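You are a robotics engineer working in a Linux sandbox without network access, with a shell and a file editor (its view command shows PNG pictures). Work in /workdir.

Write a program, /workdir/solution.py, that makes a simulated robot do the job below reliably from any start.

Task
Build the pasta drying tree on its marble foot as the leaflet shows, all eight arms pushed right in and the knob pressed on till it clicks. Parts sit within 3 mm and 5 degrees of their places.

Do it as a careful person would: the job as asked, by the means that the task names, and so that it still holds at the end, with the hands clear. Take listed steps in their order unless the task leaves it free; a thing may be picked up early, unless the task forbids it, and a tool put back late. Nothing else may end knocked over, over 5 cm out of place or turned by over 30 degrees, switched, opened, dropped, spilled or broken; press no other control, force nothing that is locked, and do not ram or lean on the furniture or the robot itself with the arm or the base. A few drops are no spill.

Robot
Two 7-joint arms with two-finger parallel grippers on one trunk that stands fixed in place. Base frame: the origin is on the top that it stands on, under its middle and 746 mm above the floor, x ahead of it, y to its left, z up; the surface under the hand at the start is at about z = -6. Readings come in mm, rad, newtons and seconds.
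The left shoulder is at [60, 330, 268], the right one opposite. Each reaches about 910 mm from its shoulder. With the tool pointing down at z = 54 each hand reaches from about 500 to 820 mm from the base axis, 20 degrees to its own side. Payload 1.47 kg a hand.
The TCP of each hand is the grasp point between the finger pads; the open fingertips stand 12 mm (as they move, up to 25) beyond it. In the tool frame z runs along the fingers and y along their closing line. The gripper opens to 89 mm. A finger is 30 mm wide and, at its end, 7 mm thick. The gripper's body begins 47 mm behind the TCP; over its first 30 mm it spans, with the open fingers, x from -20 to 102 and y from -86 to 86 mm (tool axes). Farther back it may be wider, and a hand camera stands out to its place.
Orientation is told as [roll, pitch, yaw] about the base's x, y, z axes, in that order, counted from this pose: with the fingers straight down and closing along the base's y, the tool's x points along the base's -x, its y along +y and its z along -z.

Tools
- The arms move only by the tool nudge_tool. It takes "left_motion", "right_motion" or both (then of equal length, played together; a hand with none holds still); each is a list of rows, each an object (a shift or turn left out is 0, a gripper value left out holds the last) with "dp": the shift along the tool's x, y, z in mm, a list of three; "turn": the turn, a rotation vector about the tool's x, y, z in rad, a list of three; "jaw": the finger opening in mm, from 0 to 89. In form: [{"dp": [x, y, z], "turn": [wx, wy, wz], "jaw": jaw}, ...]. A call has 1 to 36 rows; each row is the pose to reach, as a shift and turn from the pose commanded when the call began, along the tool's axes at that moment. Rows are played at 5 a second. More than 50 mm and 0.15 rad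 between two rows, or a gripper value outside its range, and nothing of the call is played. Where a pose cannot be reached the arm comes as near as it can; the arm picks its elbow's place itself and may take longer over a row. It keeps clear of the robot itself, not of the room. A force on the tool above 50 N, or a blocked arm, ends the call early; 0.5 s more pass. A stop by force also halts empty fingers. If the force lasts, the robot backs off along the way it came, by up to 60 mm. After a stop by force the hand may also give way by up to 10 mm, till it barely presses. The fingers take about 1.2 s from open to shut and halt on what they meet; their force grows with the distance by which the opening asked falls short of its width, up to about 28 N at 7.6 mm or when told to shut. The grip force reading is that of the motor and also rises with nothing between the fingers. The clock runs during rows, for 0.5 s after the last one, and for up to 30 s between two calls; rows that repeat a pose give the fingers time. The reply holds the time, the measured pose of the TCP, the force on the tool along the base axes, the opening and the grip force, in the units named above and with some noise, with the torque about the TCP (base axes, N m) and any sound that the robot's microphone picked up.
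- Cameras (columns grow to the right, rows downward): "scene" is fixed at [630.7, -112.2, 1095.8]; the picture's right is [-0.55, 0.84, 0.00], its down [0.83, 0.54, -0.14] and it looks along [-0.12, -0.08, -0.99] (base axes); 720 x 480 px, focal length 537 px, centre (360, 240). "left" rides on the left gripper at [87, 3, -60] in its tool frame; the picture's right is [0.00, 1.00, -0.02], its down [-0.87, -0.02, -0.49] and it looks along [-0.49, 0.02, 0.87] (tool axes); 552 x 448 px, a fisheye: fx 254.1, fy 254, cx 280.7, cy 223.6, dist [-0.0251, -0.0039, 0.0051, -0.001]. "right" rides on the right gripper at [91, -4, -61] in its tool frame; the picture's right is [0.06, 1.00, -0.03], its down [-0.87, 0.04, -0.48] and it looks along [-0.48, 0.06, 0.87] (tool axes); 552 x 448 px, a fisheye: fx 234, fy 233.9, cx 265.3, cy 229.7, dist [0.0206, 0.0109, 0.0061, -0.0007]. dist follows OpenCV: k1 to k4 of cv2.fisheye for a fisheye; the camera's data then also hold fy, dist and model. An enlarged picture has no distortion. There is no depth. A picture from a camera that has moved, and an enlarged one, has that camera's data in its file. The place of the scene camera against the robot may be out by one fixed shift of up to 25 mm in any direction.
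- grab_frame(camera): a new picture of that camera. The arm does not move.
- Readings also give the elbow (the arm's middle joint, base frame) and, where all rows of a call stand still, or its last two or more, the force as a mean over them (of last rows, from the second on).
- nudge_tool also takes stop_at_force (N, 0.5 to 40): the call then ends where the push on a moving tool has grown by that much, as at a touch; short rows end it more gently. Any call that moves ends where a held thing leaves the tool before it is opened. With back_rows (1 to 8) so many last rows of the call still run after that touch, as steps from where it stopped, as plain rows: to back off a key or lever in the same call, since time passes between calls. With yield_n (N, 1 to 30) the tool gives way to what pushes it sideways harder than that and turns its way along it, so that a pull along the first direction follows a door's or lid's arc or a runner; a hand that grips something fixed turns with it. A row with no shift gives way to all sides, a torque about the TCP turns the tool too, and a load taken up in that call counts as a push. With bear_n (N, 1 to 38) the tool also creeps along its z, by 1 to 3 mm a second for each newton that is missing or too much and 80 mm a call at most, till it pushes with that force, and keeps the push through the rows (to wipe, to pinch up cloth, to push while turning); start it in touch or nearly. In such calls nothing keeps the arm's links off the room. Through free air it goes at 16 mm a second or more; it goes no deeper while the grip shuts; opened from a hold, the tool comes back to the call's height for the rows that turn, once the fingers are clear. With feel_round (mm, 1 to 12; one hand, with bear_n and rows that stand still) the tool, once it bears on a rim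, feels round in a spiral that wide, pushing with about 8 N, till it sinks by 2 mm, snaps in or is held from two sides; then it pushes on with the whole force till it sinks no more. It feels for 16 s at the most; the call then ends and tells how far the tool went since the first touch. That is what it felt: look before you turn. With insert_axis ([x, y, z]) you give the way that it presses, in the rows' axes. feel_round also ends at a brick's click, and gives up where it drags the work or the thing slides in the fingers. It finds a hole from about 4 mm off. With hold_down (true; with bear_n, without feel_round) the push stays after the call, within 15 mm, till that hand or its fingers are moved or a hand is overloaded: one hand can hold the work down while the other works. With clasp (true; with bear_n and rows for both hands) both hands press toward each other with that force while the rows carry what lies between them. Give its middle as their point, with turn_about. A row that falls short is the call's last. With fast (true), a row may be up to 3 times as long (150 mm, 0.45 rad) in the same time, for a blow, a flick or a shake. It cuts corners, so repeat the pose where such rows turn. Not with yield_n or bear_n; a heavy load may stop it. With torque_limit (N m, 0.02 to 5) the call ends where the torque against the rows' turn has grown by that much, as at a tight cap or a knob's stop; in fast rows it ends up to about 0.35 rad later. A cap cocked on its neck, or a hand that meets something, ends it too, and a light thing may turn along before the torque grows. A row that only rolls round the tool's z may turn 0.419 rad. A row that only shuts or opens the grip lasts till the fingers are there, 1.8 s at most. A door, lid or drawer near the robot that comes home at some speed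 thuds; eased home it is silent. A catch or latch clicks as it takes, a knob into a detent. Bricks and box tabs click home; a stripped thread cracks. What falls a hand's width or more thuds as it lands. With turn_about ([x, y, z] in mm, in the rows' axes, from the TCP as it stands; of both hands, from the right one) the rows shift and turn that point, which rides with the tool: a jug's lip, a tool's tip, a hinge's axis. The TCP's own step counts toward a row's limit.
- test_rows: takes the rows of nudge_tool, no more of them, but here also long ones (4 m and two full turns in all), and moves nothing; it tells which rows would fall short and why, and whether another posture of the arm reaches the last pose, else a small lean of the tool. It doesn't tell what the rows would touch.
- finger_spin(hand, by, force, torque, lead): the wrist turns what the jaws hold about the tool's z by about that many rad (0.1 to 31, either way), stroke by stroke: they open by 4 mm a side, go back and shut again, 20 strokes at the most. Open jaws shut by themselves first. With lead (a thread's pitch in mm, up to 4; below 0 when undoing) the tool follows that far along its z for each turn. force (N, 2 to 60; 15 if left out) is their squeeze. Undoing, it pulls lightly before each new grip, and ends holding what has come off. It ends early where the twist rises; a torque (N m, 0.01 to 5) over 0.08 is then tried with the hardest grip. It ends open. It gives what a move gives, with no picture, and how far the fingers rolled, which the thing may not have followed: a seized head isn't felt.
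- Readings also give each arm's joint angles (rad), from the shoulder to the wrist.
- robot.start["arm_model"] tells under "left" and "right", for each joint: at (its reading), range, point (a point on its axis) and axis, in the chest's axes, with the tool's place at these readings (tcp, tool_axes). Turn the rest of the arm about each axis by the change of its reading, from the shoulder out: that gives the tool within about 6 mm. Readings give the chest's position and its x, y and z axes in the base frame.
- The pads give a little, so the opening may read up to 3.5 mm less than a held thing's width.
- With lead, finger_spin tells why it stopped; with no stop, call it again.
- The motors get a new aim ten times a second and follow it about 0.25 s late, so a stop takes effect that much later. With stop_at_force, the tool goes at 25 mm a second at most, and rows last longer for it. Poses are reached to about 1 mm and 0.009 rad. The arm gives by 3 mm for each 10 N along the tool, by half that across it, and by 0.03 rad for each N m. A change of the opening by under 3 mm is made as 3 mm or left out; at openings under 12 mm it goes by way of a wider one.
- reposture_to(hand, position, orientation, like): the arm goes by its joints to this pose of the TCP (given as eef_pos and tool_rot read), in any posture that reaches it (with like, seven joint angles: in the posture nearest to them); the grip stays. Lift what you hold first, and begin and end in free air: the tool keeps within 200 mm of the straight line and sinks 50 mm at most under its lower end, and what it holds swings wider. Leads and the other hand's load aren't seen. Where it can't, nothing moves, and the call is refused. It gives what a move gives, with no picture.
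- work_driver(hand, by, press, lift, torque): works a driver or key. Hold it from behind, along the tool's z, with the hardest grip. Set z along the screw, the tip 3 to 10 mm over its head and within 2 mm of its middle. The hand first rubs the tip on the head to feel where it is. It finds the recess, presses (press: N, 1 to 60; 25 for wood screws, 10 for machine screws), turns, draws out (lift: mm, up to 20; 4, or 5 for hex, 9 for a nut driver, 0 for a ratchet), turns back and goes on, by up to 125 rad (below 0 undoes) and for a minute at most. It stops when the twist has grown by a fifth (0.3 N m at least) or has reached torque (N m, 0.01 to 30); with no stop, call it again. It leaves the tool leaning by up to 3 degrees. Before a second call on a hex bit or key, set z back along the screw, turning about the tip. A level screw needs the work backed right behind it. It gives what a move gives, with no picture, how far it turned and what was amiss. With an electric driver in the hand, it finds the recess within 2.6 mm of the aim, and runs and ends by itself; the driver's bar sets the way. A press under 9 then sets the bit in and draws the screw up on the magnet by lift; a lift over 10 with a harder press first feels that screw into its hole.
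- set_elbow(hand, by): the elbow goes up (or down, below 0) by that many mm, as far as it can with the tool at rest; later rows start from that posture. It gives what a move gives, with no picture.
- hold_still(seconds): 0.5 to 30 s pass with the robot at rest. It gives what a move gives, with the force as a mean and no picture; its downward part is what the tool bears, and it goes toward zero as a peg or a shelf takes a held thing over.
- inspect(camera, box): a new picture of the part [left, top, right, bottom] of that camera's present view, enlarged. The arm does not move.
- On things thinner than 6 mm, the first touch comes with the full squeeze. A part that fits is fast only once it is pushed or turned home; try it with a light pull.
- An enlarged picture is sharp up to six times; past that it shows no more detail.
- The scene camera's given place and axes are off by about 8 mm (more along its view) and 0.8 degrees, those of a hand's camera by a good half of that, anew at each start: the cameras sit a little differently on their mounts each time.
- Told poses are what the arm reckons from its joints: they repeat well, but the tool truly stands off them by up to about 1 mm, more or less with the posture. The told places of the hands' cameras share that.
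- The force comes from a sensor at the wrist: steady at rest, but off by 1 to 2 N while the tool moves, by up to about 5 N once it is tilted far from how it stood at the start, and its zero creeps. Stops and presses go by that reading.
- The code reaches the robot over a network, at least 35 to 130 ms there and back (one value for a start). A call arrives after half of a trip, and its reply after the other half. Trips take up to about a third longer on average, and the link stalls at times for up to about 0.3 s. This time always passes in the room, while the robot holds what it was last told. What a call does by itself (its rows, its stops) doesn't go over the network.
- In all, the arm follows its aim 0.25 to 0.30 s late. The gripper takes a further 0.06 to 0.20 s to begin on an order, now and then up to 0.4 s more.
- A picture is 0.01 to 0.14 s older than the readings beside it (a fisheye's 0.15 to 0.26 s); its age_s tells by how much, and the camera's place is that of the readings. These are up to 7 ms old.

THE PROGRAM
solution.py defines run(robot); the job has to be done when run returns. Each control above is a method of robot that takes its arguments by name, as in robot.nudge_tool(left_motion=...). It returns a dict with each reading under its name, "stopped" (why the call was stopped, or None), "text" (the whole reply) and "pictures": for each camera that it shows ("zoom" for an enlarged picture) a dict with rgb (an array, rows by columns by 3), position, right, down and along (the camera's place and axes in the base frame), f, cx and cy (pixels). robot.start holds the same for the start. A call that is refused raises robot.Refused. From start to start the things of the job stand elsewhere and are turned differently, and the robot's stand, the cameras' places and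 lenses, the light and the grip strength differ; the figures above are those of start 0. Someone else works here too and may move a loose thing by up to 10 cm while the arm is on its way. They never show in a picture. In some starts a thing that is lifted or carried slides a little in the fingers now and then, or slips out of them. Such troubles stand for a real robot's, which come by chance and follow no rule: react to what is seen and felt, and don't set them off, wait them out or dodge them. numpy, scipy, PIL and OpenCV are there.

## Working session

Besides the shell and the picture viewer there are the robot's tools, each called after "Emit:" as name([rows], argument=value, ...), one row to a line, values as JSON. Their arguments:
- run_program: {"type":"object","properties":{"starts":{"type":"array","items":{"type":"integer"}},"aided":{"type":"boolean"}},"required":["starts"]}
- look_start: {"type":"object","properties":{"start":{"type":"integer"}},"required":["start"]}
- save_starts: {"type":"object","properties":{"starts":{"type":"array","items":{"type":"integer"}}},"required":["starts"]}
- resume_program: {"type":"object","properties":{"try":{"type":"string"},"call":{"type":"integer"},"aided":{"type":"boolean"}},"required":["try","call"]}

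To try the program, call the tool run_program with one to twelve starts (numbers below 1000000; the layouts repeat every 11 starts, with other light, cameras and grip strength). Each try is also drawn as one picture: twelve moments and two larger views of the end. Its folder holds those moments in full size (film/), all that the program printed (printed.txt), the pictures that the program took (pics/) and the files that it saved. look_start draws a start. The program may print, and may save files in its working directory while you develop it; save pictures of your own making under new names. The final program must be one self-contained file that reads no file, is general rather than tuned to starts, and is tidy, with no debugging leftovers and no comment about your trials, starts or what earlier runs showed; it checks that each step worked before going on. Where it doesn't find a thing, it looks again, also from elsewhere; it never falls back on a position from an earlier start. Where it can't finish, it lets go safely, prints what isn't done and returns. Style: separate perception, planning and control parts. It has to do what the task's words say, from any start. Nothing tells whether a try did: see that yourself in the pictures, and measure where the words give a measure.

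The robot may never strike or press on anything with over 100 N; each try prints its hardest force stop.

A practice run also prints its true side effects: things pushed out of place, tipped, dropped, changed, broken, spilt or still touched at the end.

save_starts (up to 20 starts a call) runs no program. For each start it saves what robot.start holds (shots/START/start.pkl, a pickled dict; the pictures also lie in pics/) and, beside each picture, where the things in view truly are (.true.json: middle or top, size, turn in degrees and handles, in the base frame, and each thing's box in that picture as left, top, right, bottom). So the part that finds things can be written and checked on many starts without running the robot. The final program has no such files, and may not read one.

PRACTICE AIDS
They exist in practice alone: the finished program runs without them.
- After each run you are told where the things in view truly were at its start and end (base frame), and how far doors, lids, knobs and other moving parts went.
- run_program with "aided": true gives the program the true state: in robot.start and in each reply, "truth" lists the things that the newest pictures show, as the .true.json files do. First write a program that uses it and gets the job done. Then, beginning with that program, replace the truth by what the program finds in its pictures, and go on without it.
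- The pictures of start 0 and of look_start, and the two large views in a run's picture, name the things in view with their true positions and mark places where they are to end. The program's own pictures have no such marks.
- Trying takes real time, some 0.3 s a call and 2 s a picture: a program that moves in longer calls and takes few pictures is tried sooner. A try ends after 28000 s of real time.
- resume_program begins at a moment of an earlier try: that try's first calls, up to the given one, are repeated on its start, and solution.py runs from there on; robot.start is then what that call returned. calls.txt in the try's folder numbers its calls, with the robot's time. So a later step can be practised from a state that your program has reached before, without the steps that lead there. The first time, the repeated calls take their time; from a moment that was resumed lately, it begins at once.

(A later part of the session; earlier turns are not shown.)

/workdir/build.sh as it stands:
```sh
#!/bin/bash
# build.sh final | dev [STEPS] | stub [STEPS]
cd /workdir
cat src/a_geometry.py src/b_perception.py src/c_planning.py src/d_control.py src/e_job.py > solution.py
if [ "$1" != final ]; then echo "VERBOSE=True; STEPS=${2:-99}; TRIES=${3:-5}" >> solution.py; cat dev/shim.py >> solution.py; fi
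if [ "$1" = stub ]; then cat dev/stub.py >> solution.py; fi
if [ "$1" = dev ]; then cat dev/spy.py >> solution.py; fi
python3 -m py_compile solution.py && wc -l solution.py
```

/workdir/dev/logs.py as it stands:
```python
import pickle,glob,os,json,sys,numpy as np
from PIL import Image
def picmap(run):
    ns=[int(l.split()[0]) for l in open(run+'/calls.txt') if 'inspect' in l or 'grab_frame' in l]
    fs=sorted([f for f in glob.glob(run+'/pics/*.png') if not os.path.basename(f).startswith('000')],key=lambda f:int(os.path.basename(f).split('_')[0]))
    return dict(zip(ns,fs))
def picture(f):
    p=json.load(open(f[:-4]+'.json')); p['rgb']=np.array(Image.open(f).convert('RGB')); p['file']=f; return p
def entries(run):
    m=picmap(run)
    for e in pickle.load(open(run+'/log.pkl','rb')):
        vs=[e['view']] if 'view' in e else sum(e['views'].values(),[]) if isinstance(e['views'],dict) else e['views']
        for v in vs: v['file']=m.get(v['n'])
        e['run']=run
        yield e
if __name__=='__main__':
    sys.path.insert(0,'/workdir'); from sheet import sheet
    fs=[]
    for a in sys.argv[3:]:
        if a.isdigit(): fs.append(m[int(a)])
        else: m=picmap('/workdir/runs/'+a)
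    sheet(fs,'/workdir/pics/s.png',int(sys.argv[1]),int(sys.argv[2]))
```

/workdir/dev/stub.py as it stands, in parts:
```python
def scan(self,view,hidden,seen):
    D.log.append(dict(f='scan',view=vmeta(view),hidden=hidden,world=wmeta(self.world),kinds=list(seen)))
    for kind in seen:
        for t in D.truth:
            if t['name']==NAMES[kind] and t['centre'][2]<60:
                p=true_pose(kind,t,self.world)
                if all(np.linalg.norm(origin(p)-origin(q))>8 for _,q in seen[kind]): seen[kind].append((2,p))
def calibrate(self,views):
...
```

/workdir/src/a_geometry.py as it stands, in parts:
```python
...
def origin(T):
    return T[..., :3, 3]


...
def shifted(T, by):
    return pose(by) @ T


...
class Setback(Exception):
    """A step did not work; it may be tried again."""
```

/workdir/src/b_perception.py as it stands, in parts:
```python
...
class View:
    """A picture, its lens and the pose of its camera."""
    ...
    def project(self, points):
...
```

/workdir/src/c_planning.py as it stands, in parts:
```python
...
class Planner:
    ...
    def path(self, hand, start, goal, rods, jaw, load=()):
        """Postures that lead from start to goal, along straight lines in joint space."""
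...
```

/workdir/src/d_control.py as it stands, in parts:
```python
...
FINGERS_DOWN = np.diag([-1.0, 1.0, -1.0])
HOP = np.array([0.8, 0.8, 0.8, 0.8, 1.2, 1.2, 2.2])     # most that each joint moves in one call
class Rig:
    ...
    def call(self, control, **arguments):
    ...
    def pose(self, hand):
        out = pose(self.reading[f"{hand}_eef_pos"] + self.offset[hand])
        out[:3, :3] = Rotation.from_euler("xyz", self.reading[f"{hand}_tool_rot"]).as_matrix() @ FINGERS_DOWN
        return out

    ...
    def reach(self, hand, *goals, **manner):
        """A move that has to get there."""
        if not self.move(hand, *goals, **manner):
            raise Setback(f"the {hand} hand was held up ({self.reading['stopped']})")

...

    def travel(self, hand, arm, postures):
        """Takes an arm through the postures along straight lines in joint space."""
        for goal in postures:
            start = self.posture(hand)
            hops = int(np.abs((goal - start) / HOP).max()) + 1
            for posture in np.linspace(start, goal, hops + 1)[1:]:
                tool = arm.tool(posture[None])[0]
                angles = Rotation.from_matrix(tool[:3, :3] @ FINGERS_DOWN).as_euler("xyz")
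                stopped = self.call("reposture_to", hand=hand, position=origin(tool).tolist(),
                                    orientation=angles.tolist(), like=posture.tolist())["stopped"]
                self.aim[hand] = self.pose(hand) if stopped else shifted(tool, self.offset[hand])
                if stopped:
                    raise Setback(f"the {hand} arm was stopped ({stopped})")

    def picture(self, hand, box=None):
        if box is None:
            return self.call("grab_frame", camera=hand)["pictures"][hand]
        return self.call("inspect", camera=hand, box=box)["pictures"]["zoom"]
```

View /workdir/pics/s.png

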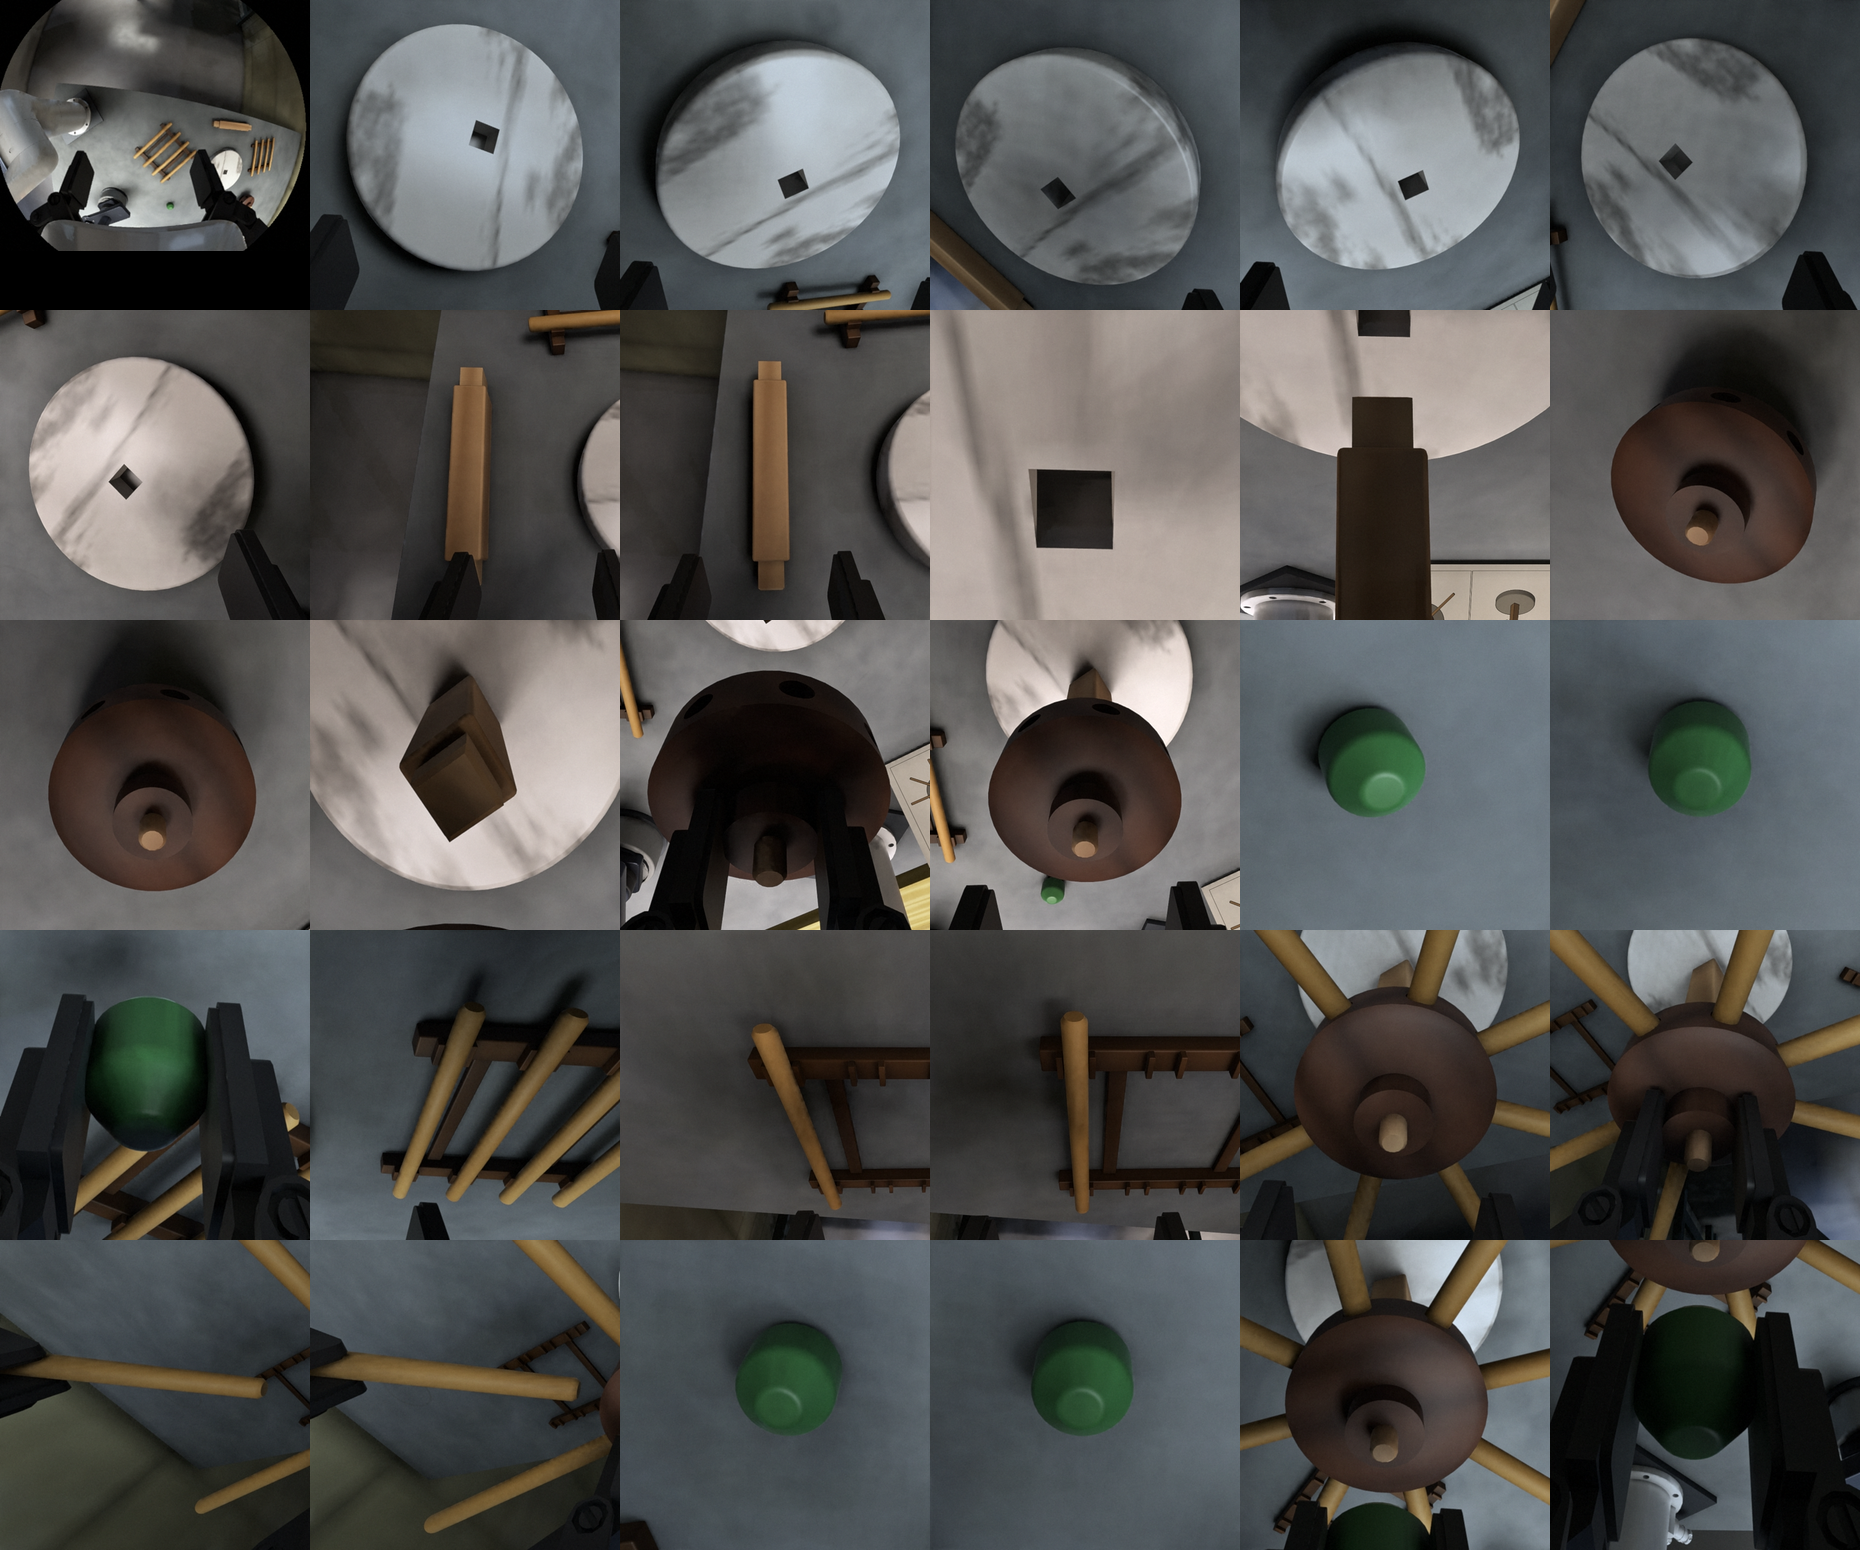

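```bash
cd /workdir && python3 - <<'E'
p='src/d_control.py'; s=open(p).read()
a=s.index("    def travel("); b=s.index("    def picture(")
s=s[:a]+'''    def travel(self, hand, arm, postures, share=1.0):
        """Takes an arm through the postures along straight lines in joint space. Where the robot won't
        go by its joints, the hops get shorter and are at last made by the tool."""
        for goal in postures:
            start = self.posture(hand)
            hops = int(np.abs((goal - start) / (share * HOP)).max()) + 1
            for posture in np.linspace(start, goal, hops + 1)[1:]:
                tool = arm.tool(posture[None])[0]
                angles = Rotation.from_matrix(tool[:3, :3] @ FINGERS_DOWN).as_euler("xyz")
                try:
                    stopped = self.call("reposture_to", hand=hand, position=origin(tool).tolist(),
                                        orientation=angles.tolist(), like=posture.tolist())["stopped"]
                except Setback:
                    if share == 1:
                        self.travel(hand, arm, [posture], 0.25)
                    else:
                        self.reach(hand, shifted(tool, self.offset[hand]))
                    continue
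                self.aim[hand] = self.pose(hand) if stopped else shifted(tool, self.offset[hand])
                if stopped:
                    raise Setback(f"the {hand} arm was stopped ({stopped})")

'''+s[b:]
open(p,'w').write(s)
p='dev/stub.py'; s=open(p).read()
s=s.replace("seen[kind].append((2,p))","seen[kind].append((0.5 if STEPS==3 else 2,p))")
open(p,'w').write(s)
E
./build.sh stub 3 1
```

```text
1476 solution.py
```

Emit:
run_program(starts=[22,24,25,26,27,29,30,31,32], aided=true)

```text
start 22: the program ran to its end; ended at 43 s after 30 calls; force stops 0; side effects: none; picture: runs/026_start22/film.png
truly, at the start (base frame, mm): marble foot middle [251.0, -212.0, 6.0], turned 47.0 degrees; square post middle [446.0, -97.0, 6.0], turned -110.0 degrees; round head middle [377.0, -333.0, 31.0], turned 96.0 degrees; dowel arm middle [644.0, -260.0, 11.0], turned -110.0 degrees; dowel arm middle [606.0, -247.0, 11.0], turned -110.0 degrees; dowel arm middle [568.0, -233.0, 11.0], turned -110.0 degrees; dowel arm middle [541.0, -230.0, 11.0], turned -110.0 degrees; dowel arm middle [304.0, -15.0, 11.0], turned -125.0 degrees; dowel arm middle [271.0, 8.0, 11.0], turned -125.0 degrees; dowel arm middle [238.0, 31.0, 11.0], turned -125.0 degrees; dowel arm middle [205.0, 55.0, 11.0], turned -125.0 degrees; green knob middle [125.0, -48.0, 8.0], turned -172.0 degrees; leaflet middle [333.0, -643.0, 129.0], turned 135.0 degrees; dowel rest middle [255.0, 20.0, 2.0], turned 145.0 degrees; dowel rest middle [587.0, -240.0, 2.0], turned 160.0 degrees
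truly, at the end (base frame, mm): marble foot middle [251.0, -212.0, 6.0], turned 47.0 degrees; square post middle [446.0, -97.0, 6.0], turned -110.0 degrees; round head middle [377.0, -333.0, 31.0], turned 96.0 degrees; dowel arm middle [644.0, -260.0, 11.0], turned -110.0 degrees; dowel arm middle [606.0, -247.0, 11.0], turned -110.0 degrees; dowel arm middle [568.0, -233.0, 11.0], turned -110.0 degrees; dowel arm middle [541.0, -230.0, 11.0], turned -110.0 degrees; dowel arm middle [304.0, -15.0, 11.0], turned -125.0 degrees; dowel arm middle [271.0, 8.0, 11.0], turned -125.0 degrees; dowel arm middle [238.0, 31.0, 11.0], turned -125.0 degrees; dowel arm middle [205.0, 55.0, 11.0], turned -125.0 degrees; green knob middle [125.0, -48.0, 8.0], turned -172.0 degrees; dowel rest middle [255.0, 20.0, 2.0], turned 145.0 degrees
^^^
  File "solution.py", line 878, in travel
    self.travel(hand, arm, [posture], 0.25)
    ~~~~~~~~~~~^^^^^^^^^^^^^^^^^^^^^^^^^^^^
  File "solution.py", line 880, in travel
    self.reach(hand, shifted(tool, self.offset[hand]))
    ~~~~~~~~~~^^^^^^^^^^^^^^^^^^^^^^^^^^^^^^^^^^^^^^^^
  File "solution.py", line 844, in reach
    raise Setback(f"the {hand} hand was held up ({self.reading['stopped']})")
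<run_path>.Setback: the right hand was held up (None)

                                                                                                                                                                                                                                                                                                                                                                                                                                                                                                                                                                                                                                                                                                                                                                                                                                                                                                                                                                                                                                                                                                                                                                                                                                                                                                                                                                                                                                                                                                                                                                                                                                                                                                                                                                                                                                                                                                                                                                                                                                                                                
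## end call 28 t 43.0 real 47 filled 0

start 24: the program ran to its end; ended at 116 s after 83 calls; force stops 0; side effects: none; picture: runs/026_start24/film.png
truly, at the start (base frame, mm): marble foot middle [366.0, -98.0, 6.0], turned 26.0 degrees; square post middle [376.0, 114.0, 6.0], turned 41.0 degrees; round head middle [484.0, -317.0, 30.0], turned 143.0 degrees; dowel arm middle [678.0, -294.0, 10.0], turned -135.0 degrees; dowel arm middle [664.0, -272.0, 10.0], turned -135.0 degrees; dowel arm middle [623.0, -239.0, 10.0], turned -135.0 degrees; dowel arm middle [595.0, -211.0, 10.0], turned -135.0 degrees; dowel arm middle [224.0, 126.0, 10.0], turned -139.0 degrees; dowel arm middle [198.0, 156.0, 10.0], turned -139.0 degrees; dowel arm middle [172.0, 186.0, 10.0], turned -139.0 degrees; dowel arm middle [138.0, 232.0, 6.0], turned -145.0 degrees; green knob middle [182.0, -158.0, 8.0], turned 26.0 degrees; leaflet middle [335.0, -579.0, 124.0], turned 128.0 degrees; dowel rest middle [185.0, 171.0, 2.0], turned 131.0 degrees; dowel rest middle [636.0, -253.0, 2.0], turned 135.0 degrees
truly, at the end (base frame, mm): marble foot middle [366.0, -98.0, 6.0], turned 26.0 degrees; square post middle [376.0, 114.0, 6.0], turned 41.0 degrees; round head middle [484.0, -317.0, 30.0], turned 143.0 degrees; dowel arm middle [678.0, -294.0, 10.0], turned -135.0 degrees; dowel arm middle [664.0, -272.0, 10.0], turned -135.0 degrees; dowel arm middle [623.0, -239.0, 10.0], turned -135.0 degrees; dowel arm middle [595.0, -211.0, 10.0], turned -135.0 degrees; dowel arm middle [224.0, 126.0, 10.0], turned -139.0 degrees; dowel arm middle [198.0, 156.0, 10.0], turned -139.0 degrees; dowel arm middle [172.0, 186.0, 10.0], turned -139.0 degrees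; dowel arm middle [138.0, 232.0, 6.0], turned -145.0 degrees; green knob middle [182.0, -158.0, 8.0], turned 26.0 degrees; dowel rest middle [636.0, -253.0, 2.0], turned 135.0 degrees; dowel rest middle [185.0, 171.0, 2.0], turned 131.0 degrees
-0.1] M [-0.08, 0.01, 0.0] o 88.8  
   . 78 measure_foot rep r 110.9 [332.1 -49.2 117.6] F [ 0.  -0.3  0. ] M [0.05, 0.01, 0.02] o 88.8 dq 0.31 
   . 79 measure_foot nud r 112.1 [332.4 -49.4 117.5] F [-0.  -0.2  0. ] M [0.02, 0.0, 0.02] o 88.8  
   . 81 measure_foot rep r 114.3 [425.5 -94.  117.6] F [ 0.   0.6 -0.1] M [-0.1, 0.02, 0.04] o 88.8 dq 0.01 
   . 82 measure_foot nud r 115.5 [425.3 -94.1 117.6] F [-0.1  0.5 -0.1] M [-0.08, 0.01, 0.03] o 88.8  
                                                                                                                                                                                                                                                                                                                                                                                                                                                                                                                                                                                                                                                                                                                                                                                                                                                                                                                                                                                                                                                                                                                                                                                                                                                                                                                                                                                                                                                                                                                                                                                                                                                                                                                                                                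                                                                                                                                                                                                                                                                                                                
## end call 83 t 115.5 real 123 filled 0

start 25: the program ran to its end; ended at 107 s after 86 calls; force stops 0; side effects: none; picture: runs/026_start25/film.png
truly, at the start (base frame, mm): marble foot middle [165.0, 62.0, 4.0], turned 83.0 degrees; square post middle [379.0, 41.0, 4.0], turned -169.0 degrees; round head middle [48.0, -147.0, 31.0], turned 154.0 degrees; dowel arm middle [274.0, -226.0, 9.0], turned -165.0 degrees; dowel arm middle [258.0, -185.0, 9.0], turned -165.0 degrees; dowel arm middle [247.0, -143.0, 9.0], turned -165.0 degrees; dowel arm middle [235.0, -101.0, 9.0], turned -165.0 degrees; dowel arm middle [295.0, 334.0, 9.0], turned -148.0 degrees; dowel arm middle [273.0, 372.0, 9.0], turned -148.0 degrees; dowel arm middle [250.0, 409.0, 9.0], turned -148.0 degrees; dowel arm middle [227.0, 446.0, 9.0], turned -148.0 degrees; green knob middle [-41.0, 201.0, 6.0], turned 27.0 degrees; dowel rest middle [252.0, -164.0, 0.0], turned 105.0 degrees; dowel rest middle [261.0, 390.0, 0.0], turned 122.0 degrees
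truly, at the end (base frame, mm): marble foot middle [165.0, 62.0, 4.0], turned 83.0 degrees; square post middle [379.0, 41.0, 4.0], turned -169.0 degrees; round head middle [48.0, -147.0, 31.0], turned 154.0 degrees; dowel arm middle [274.0, -226.0, 9.0], turned -165.0 degrees; dowel arm middle [258.0, -185.0, 9.0], turned -165.0 degrees; dowel arm middle [247.0, -143.0, 9.0], turned -165.0 degrees; dowel arm middle [235.0, -101.0, 9.0], turned -165.0 degrees; dowel arm middle [295.0, 334.0, 9.0], turned -148.0 degrees; dowel arm middle [273.0, 372.0, 9.0], turned -148.0 degrees; dowel arm middle [250.0, 409.0, 9.0], turned -148.0 degrees; dowel arm middle [227.0, 446.0, 9.0], turned -148.0 degrees; green knob middle [-41.0, 201.0, 6.0], turned 27.0 degrees; dowel rest middle [252.0, -164.0, 0.0], turned 105.0 degrees; dowel rest middle [261.0, 390.0, 0.0], turned 122.0 degrees; leaflet middle [-169.0, -121.0, 129.0], turned 88.0 degrees
, 0.063, 2.187, -0.096, 1.044, 0.52]
   . 78 measure_foot nud r 102.3 [139.7 101.2 130.3] F [-0.1  0.   0.2] M [0.03, -0.01, 0.01] o 88.8  
   . 79 measure_foot nud r 103.5 [139.7 101.  130.3] F [-0.1 -0.2  0.1] M [0.03, -0.03, 0.02] o 88.8  
   . 81 measure_foot rep r 105.5 [206.   87.9 130.4] F [-0.2 -0.2  0.2] M [0.04, -0.04, -0.01] o 88.8 dq 0.02 
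   . 82 measure_foot nud r 106.7 [205.9  88.  130.4] F [-0.1 -0.2  0.1] M [0.03, -0.03, -0.01] o 88.8  
                                                                                                                                                                                                                                                                                                                                                                                                                                                                                                                                                                                                                                                                                                                                                                                                                                                                                                                                                                                                                                                                                                                                                                                                                                                                                                                                                                                                                                                                                                                                                                                                                                                                                                                                                                                                                                                                                                                                                                                                                                                                                
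## end call 83 t 106.7 real 127 filled 0

start 26: the program ran to its end; ended at 43 s after 26 calls; force stops 0; side effects: none; picture: runs/026_start26/film.png
truly, at the start (base frame, mm): marble foot middle [171.0, 89.0, 9.0], turned -89.0 degrees; square post middle [335.0, 194.0, 9.0], turned 178.0 degrees; round head middle [32.0, -130.0, 36.0], turned 96.0 degrees; dowel arm middle [236.0, -218.0, 14.0], turned -169.0 degrees; dowel arm middle [228.0, -174.0, 14.0], turned -169.0 degrees; dowel arm middle [219.0, -130.0, 14.0], turned -169.0 degrees; dowel arm middle [211.0, -87.0, 14.0], turned -169.0 degrees; dowel arm middle [223.0, 359.0, 14.0], turned -167.0 degrees; dowel arm middle [213.0, 403.0, 14.0], turned -167.0 degrees; dowel arm middle [203.0, 446.0, 14.0], turned -167.0 degrees; dowel arm middle [188.0, 511.0, 9.0], turned -173.0 degrees; green knob middle [-4.0, 190.0, 11.0], turned 62.0 degrees; dowel rest middle [224.0, -152.0, 5.0], turned 101.0 degrees; dowel rest middle [208.0, 424.0, 5.0], turned 103.0 degrees
truly, at the end (base frame, mm): marble foot middle [171.0, 89.0, 9.0], turned -89.0 degrees; square post middle [335.0, 194.0, 9.0], turned 178.0 degrees; round head middle [32.0, -130.0, 36.0], turned 96.0 degrees; dowel arm middle [236.0, -218.0, 14.0], turned -169.0 degrees; dowel arm middle [228.0, -174.0, 14.0], turned -169.0 degrees; dowel arm middle [219.0, -130.0, 14.0], turned -169.0 degrees; dowel arm middle [211.0, -87.0, 14.0], turned -169.0 degrees; dowel arm middle [223.0, 359.0, 14.0], turned -167.0 degrees; dowel arm middle [213.0, 403.0, 14.0], turned -167.0 degrees; dowel arm middle [203.0, 446.0, 14.0], turned -167.0 degrees; dowel arm middle [188.0, 511.0, 9.0], turned -173.0 degrees; green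 knob middle [-4.0, 190.0, 11.0], turned 62.0 degrees; dowel rest middle [224.0, -152.0, 5.0], turned 101.0 degrees; dowel rest middle [208.0, 424.0, 5.0], turned 103.0 degrees
oice.postures[0])
    ~~~~~~~^^^^^^^^^^^^^^^^^^^^^^^^^^^^^^^^^
  File "solution.py", line 929, in go
    rig.travel(hand, self.arms[hand], route)
    ~~~~~~~~~~^^^^^^^^^^^^^^^^^^^^^^^^^^^^^^
  File "solution.py", line 884, in travel
    raise Setback(f"the {hand} arm was stopped ({stopped})")
<run_path>.Setback: the right arm was stopped (stopped (right hand): the arm was blocked (forearm on something outside); the commanded pose is now the measured one)

                                                                                                                                                                                                                                                                                                                                                                                                                                                                                                                                                                                                                                                                                                                                                                                                                                                                                                                                                                                                                                                                                                                                                                                                                                                                                                                                                                                                                                                                                                                                                                                                                                                                                                                                                                                                                                   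                                                                                                                                                                                                                                             
## end call 26 t 42.9 real 46 filled 0

start 27: the program ran to its end; ended at 49 s after 32 calls; force stops 0; side effects: none; picture: runs/026_start27/film.png
truly, at the start (base frame, mm): marble foot middle [325.0, -178.0, 7.0], turned -81.0 degrees; square post middle [487.0, 33.0, 7.0], turned 134.0 degrees; round head middle [458.0, -310.0, 31.0], turned 140.0 degrees; dowel arm middle [638.0, -278.0, 11.0], turned -143.0 degrees; dowel arm middle [615.0, -247.0, 11.0], turned -143.0 degrees; dowel arm middle [591.0, -215.0, 11.0], turned -143.0 degrees; dowel arm middle [567.0, -184.0, 11.0], turned -143.0 degrees; dowel arm middle [290.0, 134.0, 11.0], turned -177.0 degrees; dowel arm middle [288.0, 173.0, 11.0], turned -177.0 degrees; dowel arm middle [286.0, 213.0, 11.0], turned -177.0 degrees; dowel arm middle [284.0, 252.0, 11.0], turned -177.0 degrees; green knob middle [177.0, -3.0, 8.0], turned -78.0 degrees; leaflet middle [309.0, -545.0, 119.0], turned 124.0 degrees; dowel rest middle [603.0, -231.0, 3.0], turned 127.0 degrees; dowel rest middle [287.0, 193.0, 3.0], turned 93.0 degrees
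truly, at the end (base frame, mm): marble foot middle [325.0, -178.0, 7.0], turned -81.0 degrees; square post middle [487.0, 33.0, 7.0], turned 134.0 degrees; round head middle [458.0, -310.0, 31.0], turned 140.0 degrees; dowel arm middle [638.0, -278.0, 11.0], turned -143.0 degrees; dowel arm middle [615.0, -247.0, 11.0], turned -143.0 degrees; dowel arm middle [591.0, -215.0, 11.0], turned -143.0 degrees; dowel arm middle [567.0, -184.0, 11.0], turned -143.0 degrees; dowel arm middle [290.0, 134.0, 11.0], turned -177.0 degrees; dowel arm middle [288.0, 173.0, 11.0], turned -177.0 degrees; dowel arm middle [286.0, 213.0, 11.0], turned -177.0 degrees; dowel arm middle [284.0, 252.0, 11.0], turned -177.0 degrees; green knob middle [177.0, -3.0, 8.0], turned -78.0 degrees; dowel rest middle [287.0, 193.0, 3.0], turned 93.0 degrees
^^^
  File "solution.py", line 878, in travel
    self.travel(hand, arm, [posture], 0.25)
    ~~~~~~~~~~~^^^^^^^^^^^^^^^^^^^^^^^^^^^^
  File "solution.py", line 880, in travel
    self.reach(hand, shifted(tool, self.offset[hand]))
    ~~~~~~~~~~^^^^^^^^^^^^^^^^^^^^^^^^^^^^^^^^^^^^^^^^
  File "solution.py", line 844, in reach
    raise Setback(f"the {hand} hand was held up ({self.reading['stopped']})")
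<run_path>.Setback: the right hand was held up (None)

                                                                                                                                                                                                                                                                                                                                                                                                                                                                                                                                                                                                                                                                                                                                                                                                                                                                                                                                                                                                                                                                                                                                                                                                                                                                                                                                                                                                                                                                                                                                                                                                                                                                                                                                                                                                                                                                                                                                                                                                                                                                                
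## end call 30 t 49.0 real 54 filled 0

start 29: the program ran to its end; ended at 113 s after 80 calls; force stops 0; side effects: none; picture: runs/026_start29/film.png
truly, at the start (base frame, mm): marble foot middle [431.0, -69.0, 9.0], turned 162.0 degrees; square post middle [520.0, 50.0, 9.0], turned 47.0 degrees; round head middle [416.0, -339.0, 34.0], turned -69.0 degrees; dowel arm middle [681.0, -183.0, 13.0], turned -128.0 degrees; dowel arm middle [649.0, -158.0, 13.0], turned -128.0 degrees; dowel arm middle [618.0, -134.0, 13.0], turned -128.0 degrees; dowel arm middle [587.0, -109.0, 13.0], turned -128.0 degrees; dowel arm middle [225.0, 162.0, 11.0], turned -96.0 degrees; dowel arm middle [186.0, 167.0, 13.0], turned -96.0 degrees; dowel arm middle [146.0, 171.0, 13.0], turned -96.0 degrees; dowel arm middle [107.0, 175.0, 10.0], turned -96.0 degrees; green knob middle [203.0, -2.0, 11.0], turned 63.0 degrees; leaflet middle [316.0, -494.0, 128.0], turned 138.0 degrees; dowel rest middle [634.0, -146.0, 5.0], turned 142.0 degrees; dowel rest middle [165.0, 165.0, 5.0], turned 152.0 degrees
truly, at the end (base frame, mm): marble foot middle [431.0, -69.0, 9.0], turned 162.0 degrees; square post middle [520.0, 50.0, 9.0], turned 47.0 degrees; round head middle [416.0, -339.0, 34.0], turned -69.0 degrees; dowel arm middle [681.0, -183.0, 13.0], turned -128.0 degrees; dowel arm middle [649.0, -158.0, 13.0], turned -128.0 degrees; dowel arm middle [618.0, -134.0, 13.0], turned -128.0 degrees; dowel arm middle [587.0, -109.0, 13.0], turned -128.0 degrees; dowel arm middle [225.0, 162.0, 11.0], turned -96.0 degrees; dowel arm middle [186.0, 167.0, 13.0], turned -96.0 degrees; dowel arm middle [146.0, 171.0, 13.0], turned -96.0 degrees; dowel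 arm middle [107.0, 175.0, 10.0], turned -96.0 degrees; green knob middle [203.0, -2.0, 11.0], turned 63.0 degrees; dowel rest middle [634.0, -146.0, 5.0], turned 142.0 degrees; dowel rest middle [165.0, 165.0, 5.0], turned 152.0 degrees
2 -0.8] M [0.02, -0.1, -0.05] o 88.9  
   . 75 measure_foot rep r 107.6 [405.   -8.9 111.1] F [ 0.  -0.1 -0.1] M [0.04, 0.0, 0.01] o 88.9 dq 0.09 
   . 76 measure_foot nud r 108.9 [404.8  -9.4 111.9] F [ 0.1 -0.2  0.3] M [0.08, 0.02, 0.02] o 88.9  
   . 78 measure_foot rep r 111.5 [442.5 -13.  116.4] F [0.2 0.5 0.3] M [-0.04, 0.03, -0.03] o 88.9 dq 0.00 
   . 79 measure_foot nud r 112.7 [442.7 -13.  116.4] F [0.2 0.6 0.6] M [-0.02, 0.06, -0.04] o 88.9  
                                                                                                                                                                                                                                                                                                                                                                                                                                                                                                                                                                                                                                                                                                                                                                                                                                                                                                                                                                                                                                                                                                                                                                                                                                                                                                                                                                                                                                                                                                                                                                                                                                                                                                                                                                        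                                                                                                                                                                                                                                                                                                        
## end call 80 t 112.7 real 130 filled 0

start 30: the program ran to its end; ended at 41 s after 30 calls; force stops 0; side effects: none; picture: runs/026_start30/film.png
truly, at the start (base frame, mm): marble foot middle [158.0, 18.0, 5.0], turned 85.0 degrees; square post middle [325.0, 115.0, 5.0], turned 158.0 degrees; round head middle [85.0, -130.0, 31.0], turned -32.0 degrees; dowel arm middle [208.0, -333.0, 9.0], turned 144.0 degrees; dowel arm middle [233.0, -299.0, 9.0], turned 144.0 degrees; dowel arm middle [258.0, -265.0, 9.0], turned 144.0 degrees; dowel arm middle [283.0, -232.0, 9.0], turned 144.0 degrees; dowel arm middle [363.0, 278.0, 9.0], turned -162.0 degrees; dowel arm middle [350.0, 318.0, 9.0], turned -162.0 degrees; dowel arm middle [338.0, 358.0, 9.0], turned -162.0 degrees; dowel arm middle [325.0, 398.0, 9.0], turned -162.0 degrees; green knob middle [195.0, 220.0, 6.0], turned -131.0 degrees; dowel rest middle [245.0, -282.0, 1.0], turned 54.0 degrees; dowel rest middle [344.0, 338.0, 1.0], turned 108.0 degrees
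truly, at the end (base frame, mm): marble foot middle [158.0, 18.0, 5.0], turned 85.0 degrees; square post middle [325.0, 115.0, 5.0], turned 158.0 degrees; round head middle [85.0, -130.0, 31.0], turned -32.0 degrees; dowel arm middle [208.0, -333.0, 9.0], turned 144.0 degrees; dowel arm middle [233.0, -299.0, 9.0], turned 144.0 degrees; dowel arm middle [258.0, -265.0, 9.0], turned 144.0 degrees; dowel arm middle [283.0, -232.0, 9.0], turned 144.0 degrees; dowel arm middle [363.0, 278.0, 9.0], turned -162.0 degrees; dowel arm middle [350.0, 318.0, 9.0], turned -162.0 degrees; dowel arm middle [338.0, 358.0, 9.0], turned -162.0 degrees; dowel arm middle [325.0, 398.0, 9.0], turned -162.0 degrees; green knob middle [195.0, 220.0, 6.0], turned -131.0 degrees; dowel rest middle [344.0, 338.0, 1.0], turned 108.0 degrees
^^^
  File "solution.py", line 878, in travel
    self.travel(hand, arm, [posture], 0.25)
    ~~~~~~~~~~~^^^^^^^^^^^^^^^^^^^^^^^^^^^^
  File "solution.py", line 880, in travel
    self.reach(hand, shifted(tool, self.offset[hand]))
    ~~~~~~~~~~^^^^^^^^^^^^^^^^^^^^^^^^^^^^^^^^^^^^^^^^
  File "solution.py", line 844, in reach
    raise Setback(f"the {hand} hand was held up ({self.reading['stopped']})")
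<run_path>.Setback: the right hand was held up (None)

                                                                                                                                                                                                                                                                                                                                                                                                                                                                                                                                                                                                                                                                                                                                                                                                                                                                                                                                                                                                                                                                                                                                                                                                                                                                                                                                                                                                                                                                                                                                                                                                                                                                                                                                                                                                                                                                                                                                                                                                                                                                                
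## end call 28 t 41.1 real 46 filled 0

start 31: the program ran to its end; ended at 107 s after 76 calls; force stops 0; side effects: none; picture: runs/026_start31/film.png
truly, at the start (base frame, mm): marble foot middle [295.0, -41.0, 5.0], turned 132.0 degrees; square post middle [425.0, 112.0, 5.0], turned 41.0 degrees; round head middle [463.0, -261.0, 32.0], turned -115.0 degrees; dowel arm middle [701.0, -190.0, 10.0], turned -138.0 degrees; dowel arm middle [671.0, -158.0, 10.0], turned -138.0 degrees; dowel arm middle [642.0, -125.0, 10.0], turned -138.0 degrees; dowel arm middle [612.0, -92.0, 10.0], turned -138.0 degrees; dowel arm middle [235.0, 181.0, 10.0], turned -172.0 degrees; dowel arm middle [229.0, 224.0, 10.0], turned -172.0 degrees; dowel arm middle [222.0, 268.0, 10.0], turned -172.0 degrees; dowel arm middle [210.0, 336.0, 5.0], turned -163.0 degrees; green knob middle [112.0, 37.0, 7.0], turned 105.0 degrees; leaflet middle [342.0, -484.0, 125.0], turned 142.0 degrees; dowel rest middle [225.0, 246.0, 1.0], turned 98.0 degrees; dowel rest middle [656.0, -141.0, 1.0], turned 132.0 degrees
truly, at the end (base frame, mm): marble foot middle [295.0, -41.0, 5.0], turned 132.0 degrees; square post middle [425.0, 112.0, 5.0], turned 41.0 degrees; round head middle [463.0, -261.0, 32.0], turned -115.0 degrees; dowel arm middle [701.0, -190.0, 10.0], turned -138.0 degrees; dowel arm middle [671.0, -158.0, 10.0], turned -138.0 degrees; dowel arm middle [642.0, -125.0, 10.0], turned -138.0 degrees; dowel arm middle [612.0, -92.0, 10.0], turned -138.0 degrees; dowel arm middle [235.0, 181.0, 10.0], turned -172.0 degrees; dowel arm middle [229.0, 224.0, 10.0], turned -172.0 degrees; dowel arm middle [222.0, 268.0, 10.0], turned -172.0 degrees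; dowel arm middle [210.0, 336.0, 5.0], turned -163.0 degrees; green knob middle [112.0, 37.0, 7.0], turned 105.0 degrees; dowel rest middle [656.0, -141.0, 1.0], turned 132.0 degrees; dowel rest middle [225.0, 246.0, 1.0], turned 98.0 degrees; leaflet middle [342.0, -484.0, 125.0], turned 142.0 degrees
M [-0.09, -0.01, 0.02] o 88.7  
   . 71 measure_foot rep r 101.8 [277.6  19.4 111.3] F [ 0.1 -0.2 -0.1] M [0.05, -0.02, 0.02] o 88.7 dq 0.08 
   . 72 measure_foot nud r 103.1 [277.8  19.  111.4] F [ 0.  -0.2 -0. ] M [0.04, -0.03, 0.02] o 88.7  
   . 74 measure_foot rep r 105.4 [355.4 -56.2 111.3] F [ 0.4 -0.4  0.2] M [0.04, 0.09, -0.03] o 88.7 dq 0.02 
   . 75 measure_foot nud r 106.7 [355.2 -55.9 111.4] F [ 0.5 -0.4  0.2] M [0.06, 0.09, -0.03] o 88.7  
                                                                                                                                                                                                                                                                                                                                                                                                                                                                                                                                                                                                                                                                                                                                                                                                                                                                                                                                                                                                                                                                                                                                                                                                                                                                                                                                                                                                                                                                                                                                                                                                                                                                                                     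                                                                                                                                                                                                                                                                                                                                                                           
## end call 76 t 106.7 real 127 filled 0

start 32: the program ran to its end; ended at 105 s after 76 calls; force stops 0; side effects: none; picture: runs/026_start32/film.png
truly, at the start (base frame, mm): marble foot middle [349.0, -126.0, 7.0], turned 162.0 degrees; square post middle [446.0, -14.0, 7.0], turned -92.0 degrees; round head middle [333.0, -391.0, 32.0], turned 139.0 degrees; dowel arm middle [601.0, -298.0, 11.0], turned -155.0 degrees; dowel arm middle [578.0, -265.0, 11.0], turned -155.0 degrees; dowel arm middle [561.0, -228.0, 11.0], turned -155.0 degrees; dowel arm middle [546.0, -183.0, 11.0], turned -163.0 degrees; dowel arm middle [229.0, 46.0, 11.0], turned -163.0 degrees; dowel arm middle [217.0, 85.0, 11.0], turned -163.0 degrees; dowel arm middle [214.0, 126.0, 11.0], turned -163.0 degrees; dowel arm middle [194.0, 162.0, 11.0], turned -163.0 degrees; green knob middle [114.0, -166.0, 8.0], turned -125.0 degrees; leaflet middle [327.0, -605.0, 127.0], turned 142.0 degrees; dowel rest middle [211.0, 104.0, 3.0], turned 107.0 degrees; dowel rest middle [569.0, -246.0, 3.0], turned 115.0 degrees
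truly, at the end (base frame, mm): marble foot middle [349.0, -126.0, 7.0], turned 162.0 degrees; square post middle [446.0, -14.0, 7.0], turned -92.0 degrees; round head middle [333.0, -391.0, 32.0], turned 139.0 degrees; dowel arm middle [601.0, -298.0, 11.0], turned -155.0 degrees; dowel arm middle [578.0, -265.0, 11.0], turned -155.0 degrees; dowel arm middle [561.0, -228.0, 11.0], turned -155.0 degrees; dowel arm middle [546.0, -183.0, 11.0], turned -163.0 degrees; dowel arm middle [229.0, 46.0, 11.0], turned -163.0 degrees; dowel arm middle [217.0, 85.0, 11.0], turned -163.0 degrees; dowel arm middle [214.0, 126.0, 11.0], turned -163.0 degrees; dowel arm middle [194.0, 162.0, 11.0], turned -163.0 degrees; green knob middle [114.0, -166.0, 8.0], turned -125.0 degrees; dowel rest middle [211.0, 104.0, 3.0], turned 107.0 degrees; dowel rest middle [569.0, -246.0, 3.0], turned 115.0 degrees
[0.02, -0.05, -0.01] o 88.9  
   . 71 measure_foot rep r 101.3 [ 406.9 -141.2  112.2] F [-0.1  0.2 -0.3] M [-0.03, 0.0, 0.01] o 88.9 dq 0.04 
   . 72 measure_foot nud r 102.5 [ 406.7 -141.2  112.2] F [-0.3  0.  -0.2] M [0.0, -0.03, 0.0] o 88.9  
   . 74 measure_foot rep r 104.0 [359.5 -80.  118.8] F [-1.1 -0.5 -0.2] M [0.04, -0.12, 0.08] o 88.9 dq 0.03 
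   . 75 measure_foot nud r 105.2 [359.6 -80.  118.8] F [-0.8 -0.5 -0.2] M [0.01, -0.1, 0.06] o 88.9  
                                                                                                                                                                                                                                                                                                                                                                                                                                                                                                                                                                                                                                                                                                                                                                                                                                                                                                                                                                                                                                                                                                                                                                                                                                                                                                                                                                                                                                                                                                                                                                                                                                                                                                                                                                                                                                                                                                                                                                                                                                                                                
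## end call 76 t 105.2 real 120 filled 0
```

```bash
cd /workdir && for s in 22 26 27 30; do echo == $s; grep -v '^ *$' runs/026_start$s/printed.txt | grep -B5 -m1 Traceback | head -5 | cut -c1-330 | sed 's/F \[.*\] o /o /'; done
```

```text
== 22
find_parts: the right hand was held up (None)
py", line 790, in call
    raise Setback(f"{control} was refused: {refusal}") from refusal
<run_path>.Setback: reposture_to was refused: it found no way there; nothing moved
During handling of the above exception, another exception occurred:
== 26
   . 23 park rep l 36.5 [371.7 116.9 341.2] o 89.0 dq 0.00 
   . 24 park rep l 38.1 [360.1 379.4 344.9] o 89.0 dq 0.01 
   . 25 survey rep r 40.4 [ 374.3 -195.6  332.7] o 89.0 dq 0.01 
   . 26 survey rep r 42.9 [274.4 -21.3 327.7] o 89.0 dq 0.13 ['the right forearm leant on something, up to 76 N', 'hardest press of base, trunk or arm so far: 74 N', 'stops so far: 1', 'stopped (right hand): the arm was blocked (forearm on something outside); the commanded pose is now t
find_parts: the right arm was stopped (stopped (right hand): the arm was blocked (forearm on something outside); the commanded pose is now the measured one)
== 27
find_parts: the right hand was held up (None)
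py", line 790, in call
    raise Setback(f"{control} was refused: {refusal}") from refusal
<run_path>.Setback: reposture_to was refused: it found no way there; nothing moved
During handling of the above exception, another exception occurred:
== 30
find_parts: the right hand was held up (None)
py", line 790, in call
    raise Setback(f"{control} was refused: {refusal}") from refusal
<run_path>.Setback: reposture_to was refused: it found no way there; nothing moved
During handling of the above exception, another exception occurred:
```

```bash
cd /workdir && ls runs/026_start26/film | tail -4; python3 -c "
from PIL import Image
im=Image.open('runs/026_start26/film.png'); im.crop((0,600,1280,1000)).save('pics/s.png')"
```

```text
08_36s.png
09_43s.png
10_43s.png
11_43s.png
```

View /workdir/pics/s.png

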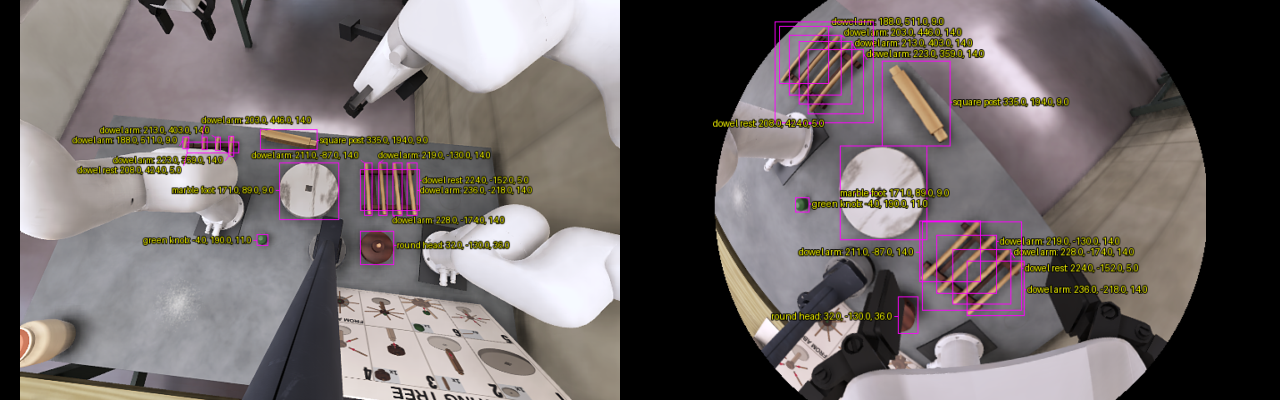

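```bash
cd /workdir && for s in 22 27 30; do echo == $s; grep -v '^ *$' runs/026_start$s/printed.txt | grep -B3 -m1 "held up" | head -3 | cut -c1-400 | sed 's/F \[.*\] o /o /'; done; grep -c REFUSED runs/026*/printed.txt | tr '\n' ' '
cat > /tmp/t.py <<'E'
import sys; sys.path.insert(0,'.'); sys.path.insert(0,'dev')
exec(open('dev/study.py').read().split("if __name__")[0]); exec(open('src/b_perception.py').read())
from logs import *
ims=[]
for r in (25,26,30,22):
  es=[e for e in entries(f'runs/026_start{r}') if e['f']=='scan']
  e=es[1]; v=View(picture(e['view']['file']),e['view']['camera'])
  gx,gy=np.meshgrid(np.arange(900,-500,-3.),np.arange(700,-900,-3.),indexing='ij')
  P=np.stack([gx,gy,np.full_like(gx,-6)],-1); px=v.project(P).astype(np.float32)
  im=cv2.remap(v.picture['rgb'],px[...,0],px[...,1],cv2.INTER_LINEAR)
  for y in range(-800,700,100): im[::4,int((700-y)/3)]=(255,0,0) if y else (0,255,0)
  for x in range(-400,900,100): im[int((900-x)/3),::4]=(255,0,0) if x else (0,255,0)
  ims.append(im)
Image.fromarray(np.hstack(ims[:3])).save('pics/s.png')
E
python3 /tmp/t.py
```

```text
== 22
   . 27 survey rep r 41.8 [188.2 168.7 333.3] o 88.7 dq 0.12 
   . REFUSED reposture_to {'position': [95.81, 209.69, 326.43], 'orientation': [0.0, 0.26, -1.57], 'like': [1.5, 0.0, 0.0, 1.84, 0.02, 1.04, -0.08]} [1.182, -0.068, 0.126, 1.885, 0.031, 1.091, -0.099]
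   . 28 survey nud r 43.0 [140.8 189.7 329.8] o 88.7  ['right hand out of reach, approached as far as the arm can: row 3 (row 3: the arm would meet the other arm; short by 9.0 mm and 0.017 rad)']
== 27
   . 29 survey rep r 46.9 [189.6 157.4 330.1] o 88.8 dq 0.11 
   . REFUSED reposture_to {'position': [100.62, 197.98, 324.48], 'orientation': [0.0, 0.26, -1.57], 'like': [1.49, -0.04, 0.0, 1.88, 0.03, 1.03, -0.1]} [1.185, -0.099, 0.112, 1.925, 0.038, 1.086, -0.115]
   . 30 survey nud r 49.0 [135.3 182.6 326.7] o 88.8  ['right hand out of reach, approached as far as the arm can: row 3 (row 3: the arm would meet the other arm; short by 14.0 mm and 0.017 rad)']
== 30
   . 27 survey rep r 38.9 [204.9 153.4 331.9] o 88.7 dq 0.11 
   . REFUSED reposture_to {'position': [119.46, 196.06, 325.62], 'orientation': [0.0, 0.26, -1.57], 'like': [1.45, -0.04, 0.0, 1.88, 0.04, 1.04, -0.14]} [1.162, -0.099, 0.098, 1.92, 0.049, 1.091, -0.154]
   . 28 survey nud r 41.1 [140.1 185.9 326.7] o 88.7  ['right hand out of reach, approached as far as the arm can: row 4 (row 4: the arm would meet the other arm; short by 23.0 mm and 0.035 rad)']
runs/026_start22/printed.txt:2 runs/026_start24/printed.txt:0 runs/026_start25/printed.txt:3 runs/026_start26/printed.txt:0 runs/026_start27/printed.txt:2 runs/026_start29/printed.txt:0 runs/026_start30/printed.txt:2 runs/026_start31/printed.txt:0 runs/026_start32/printed.txt:0 
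```

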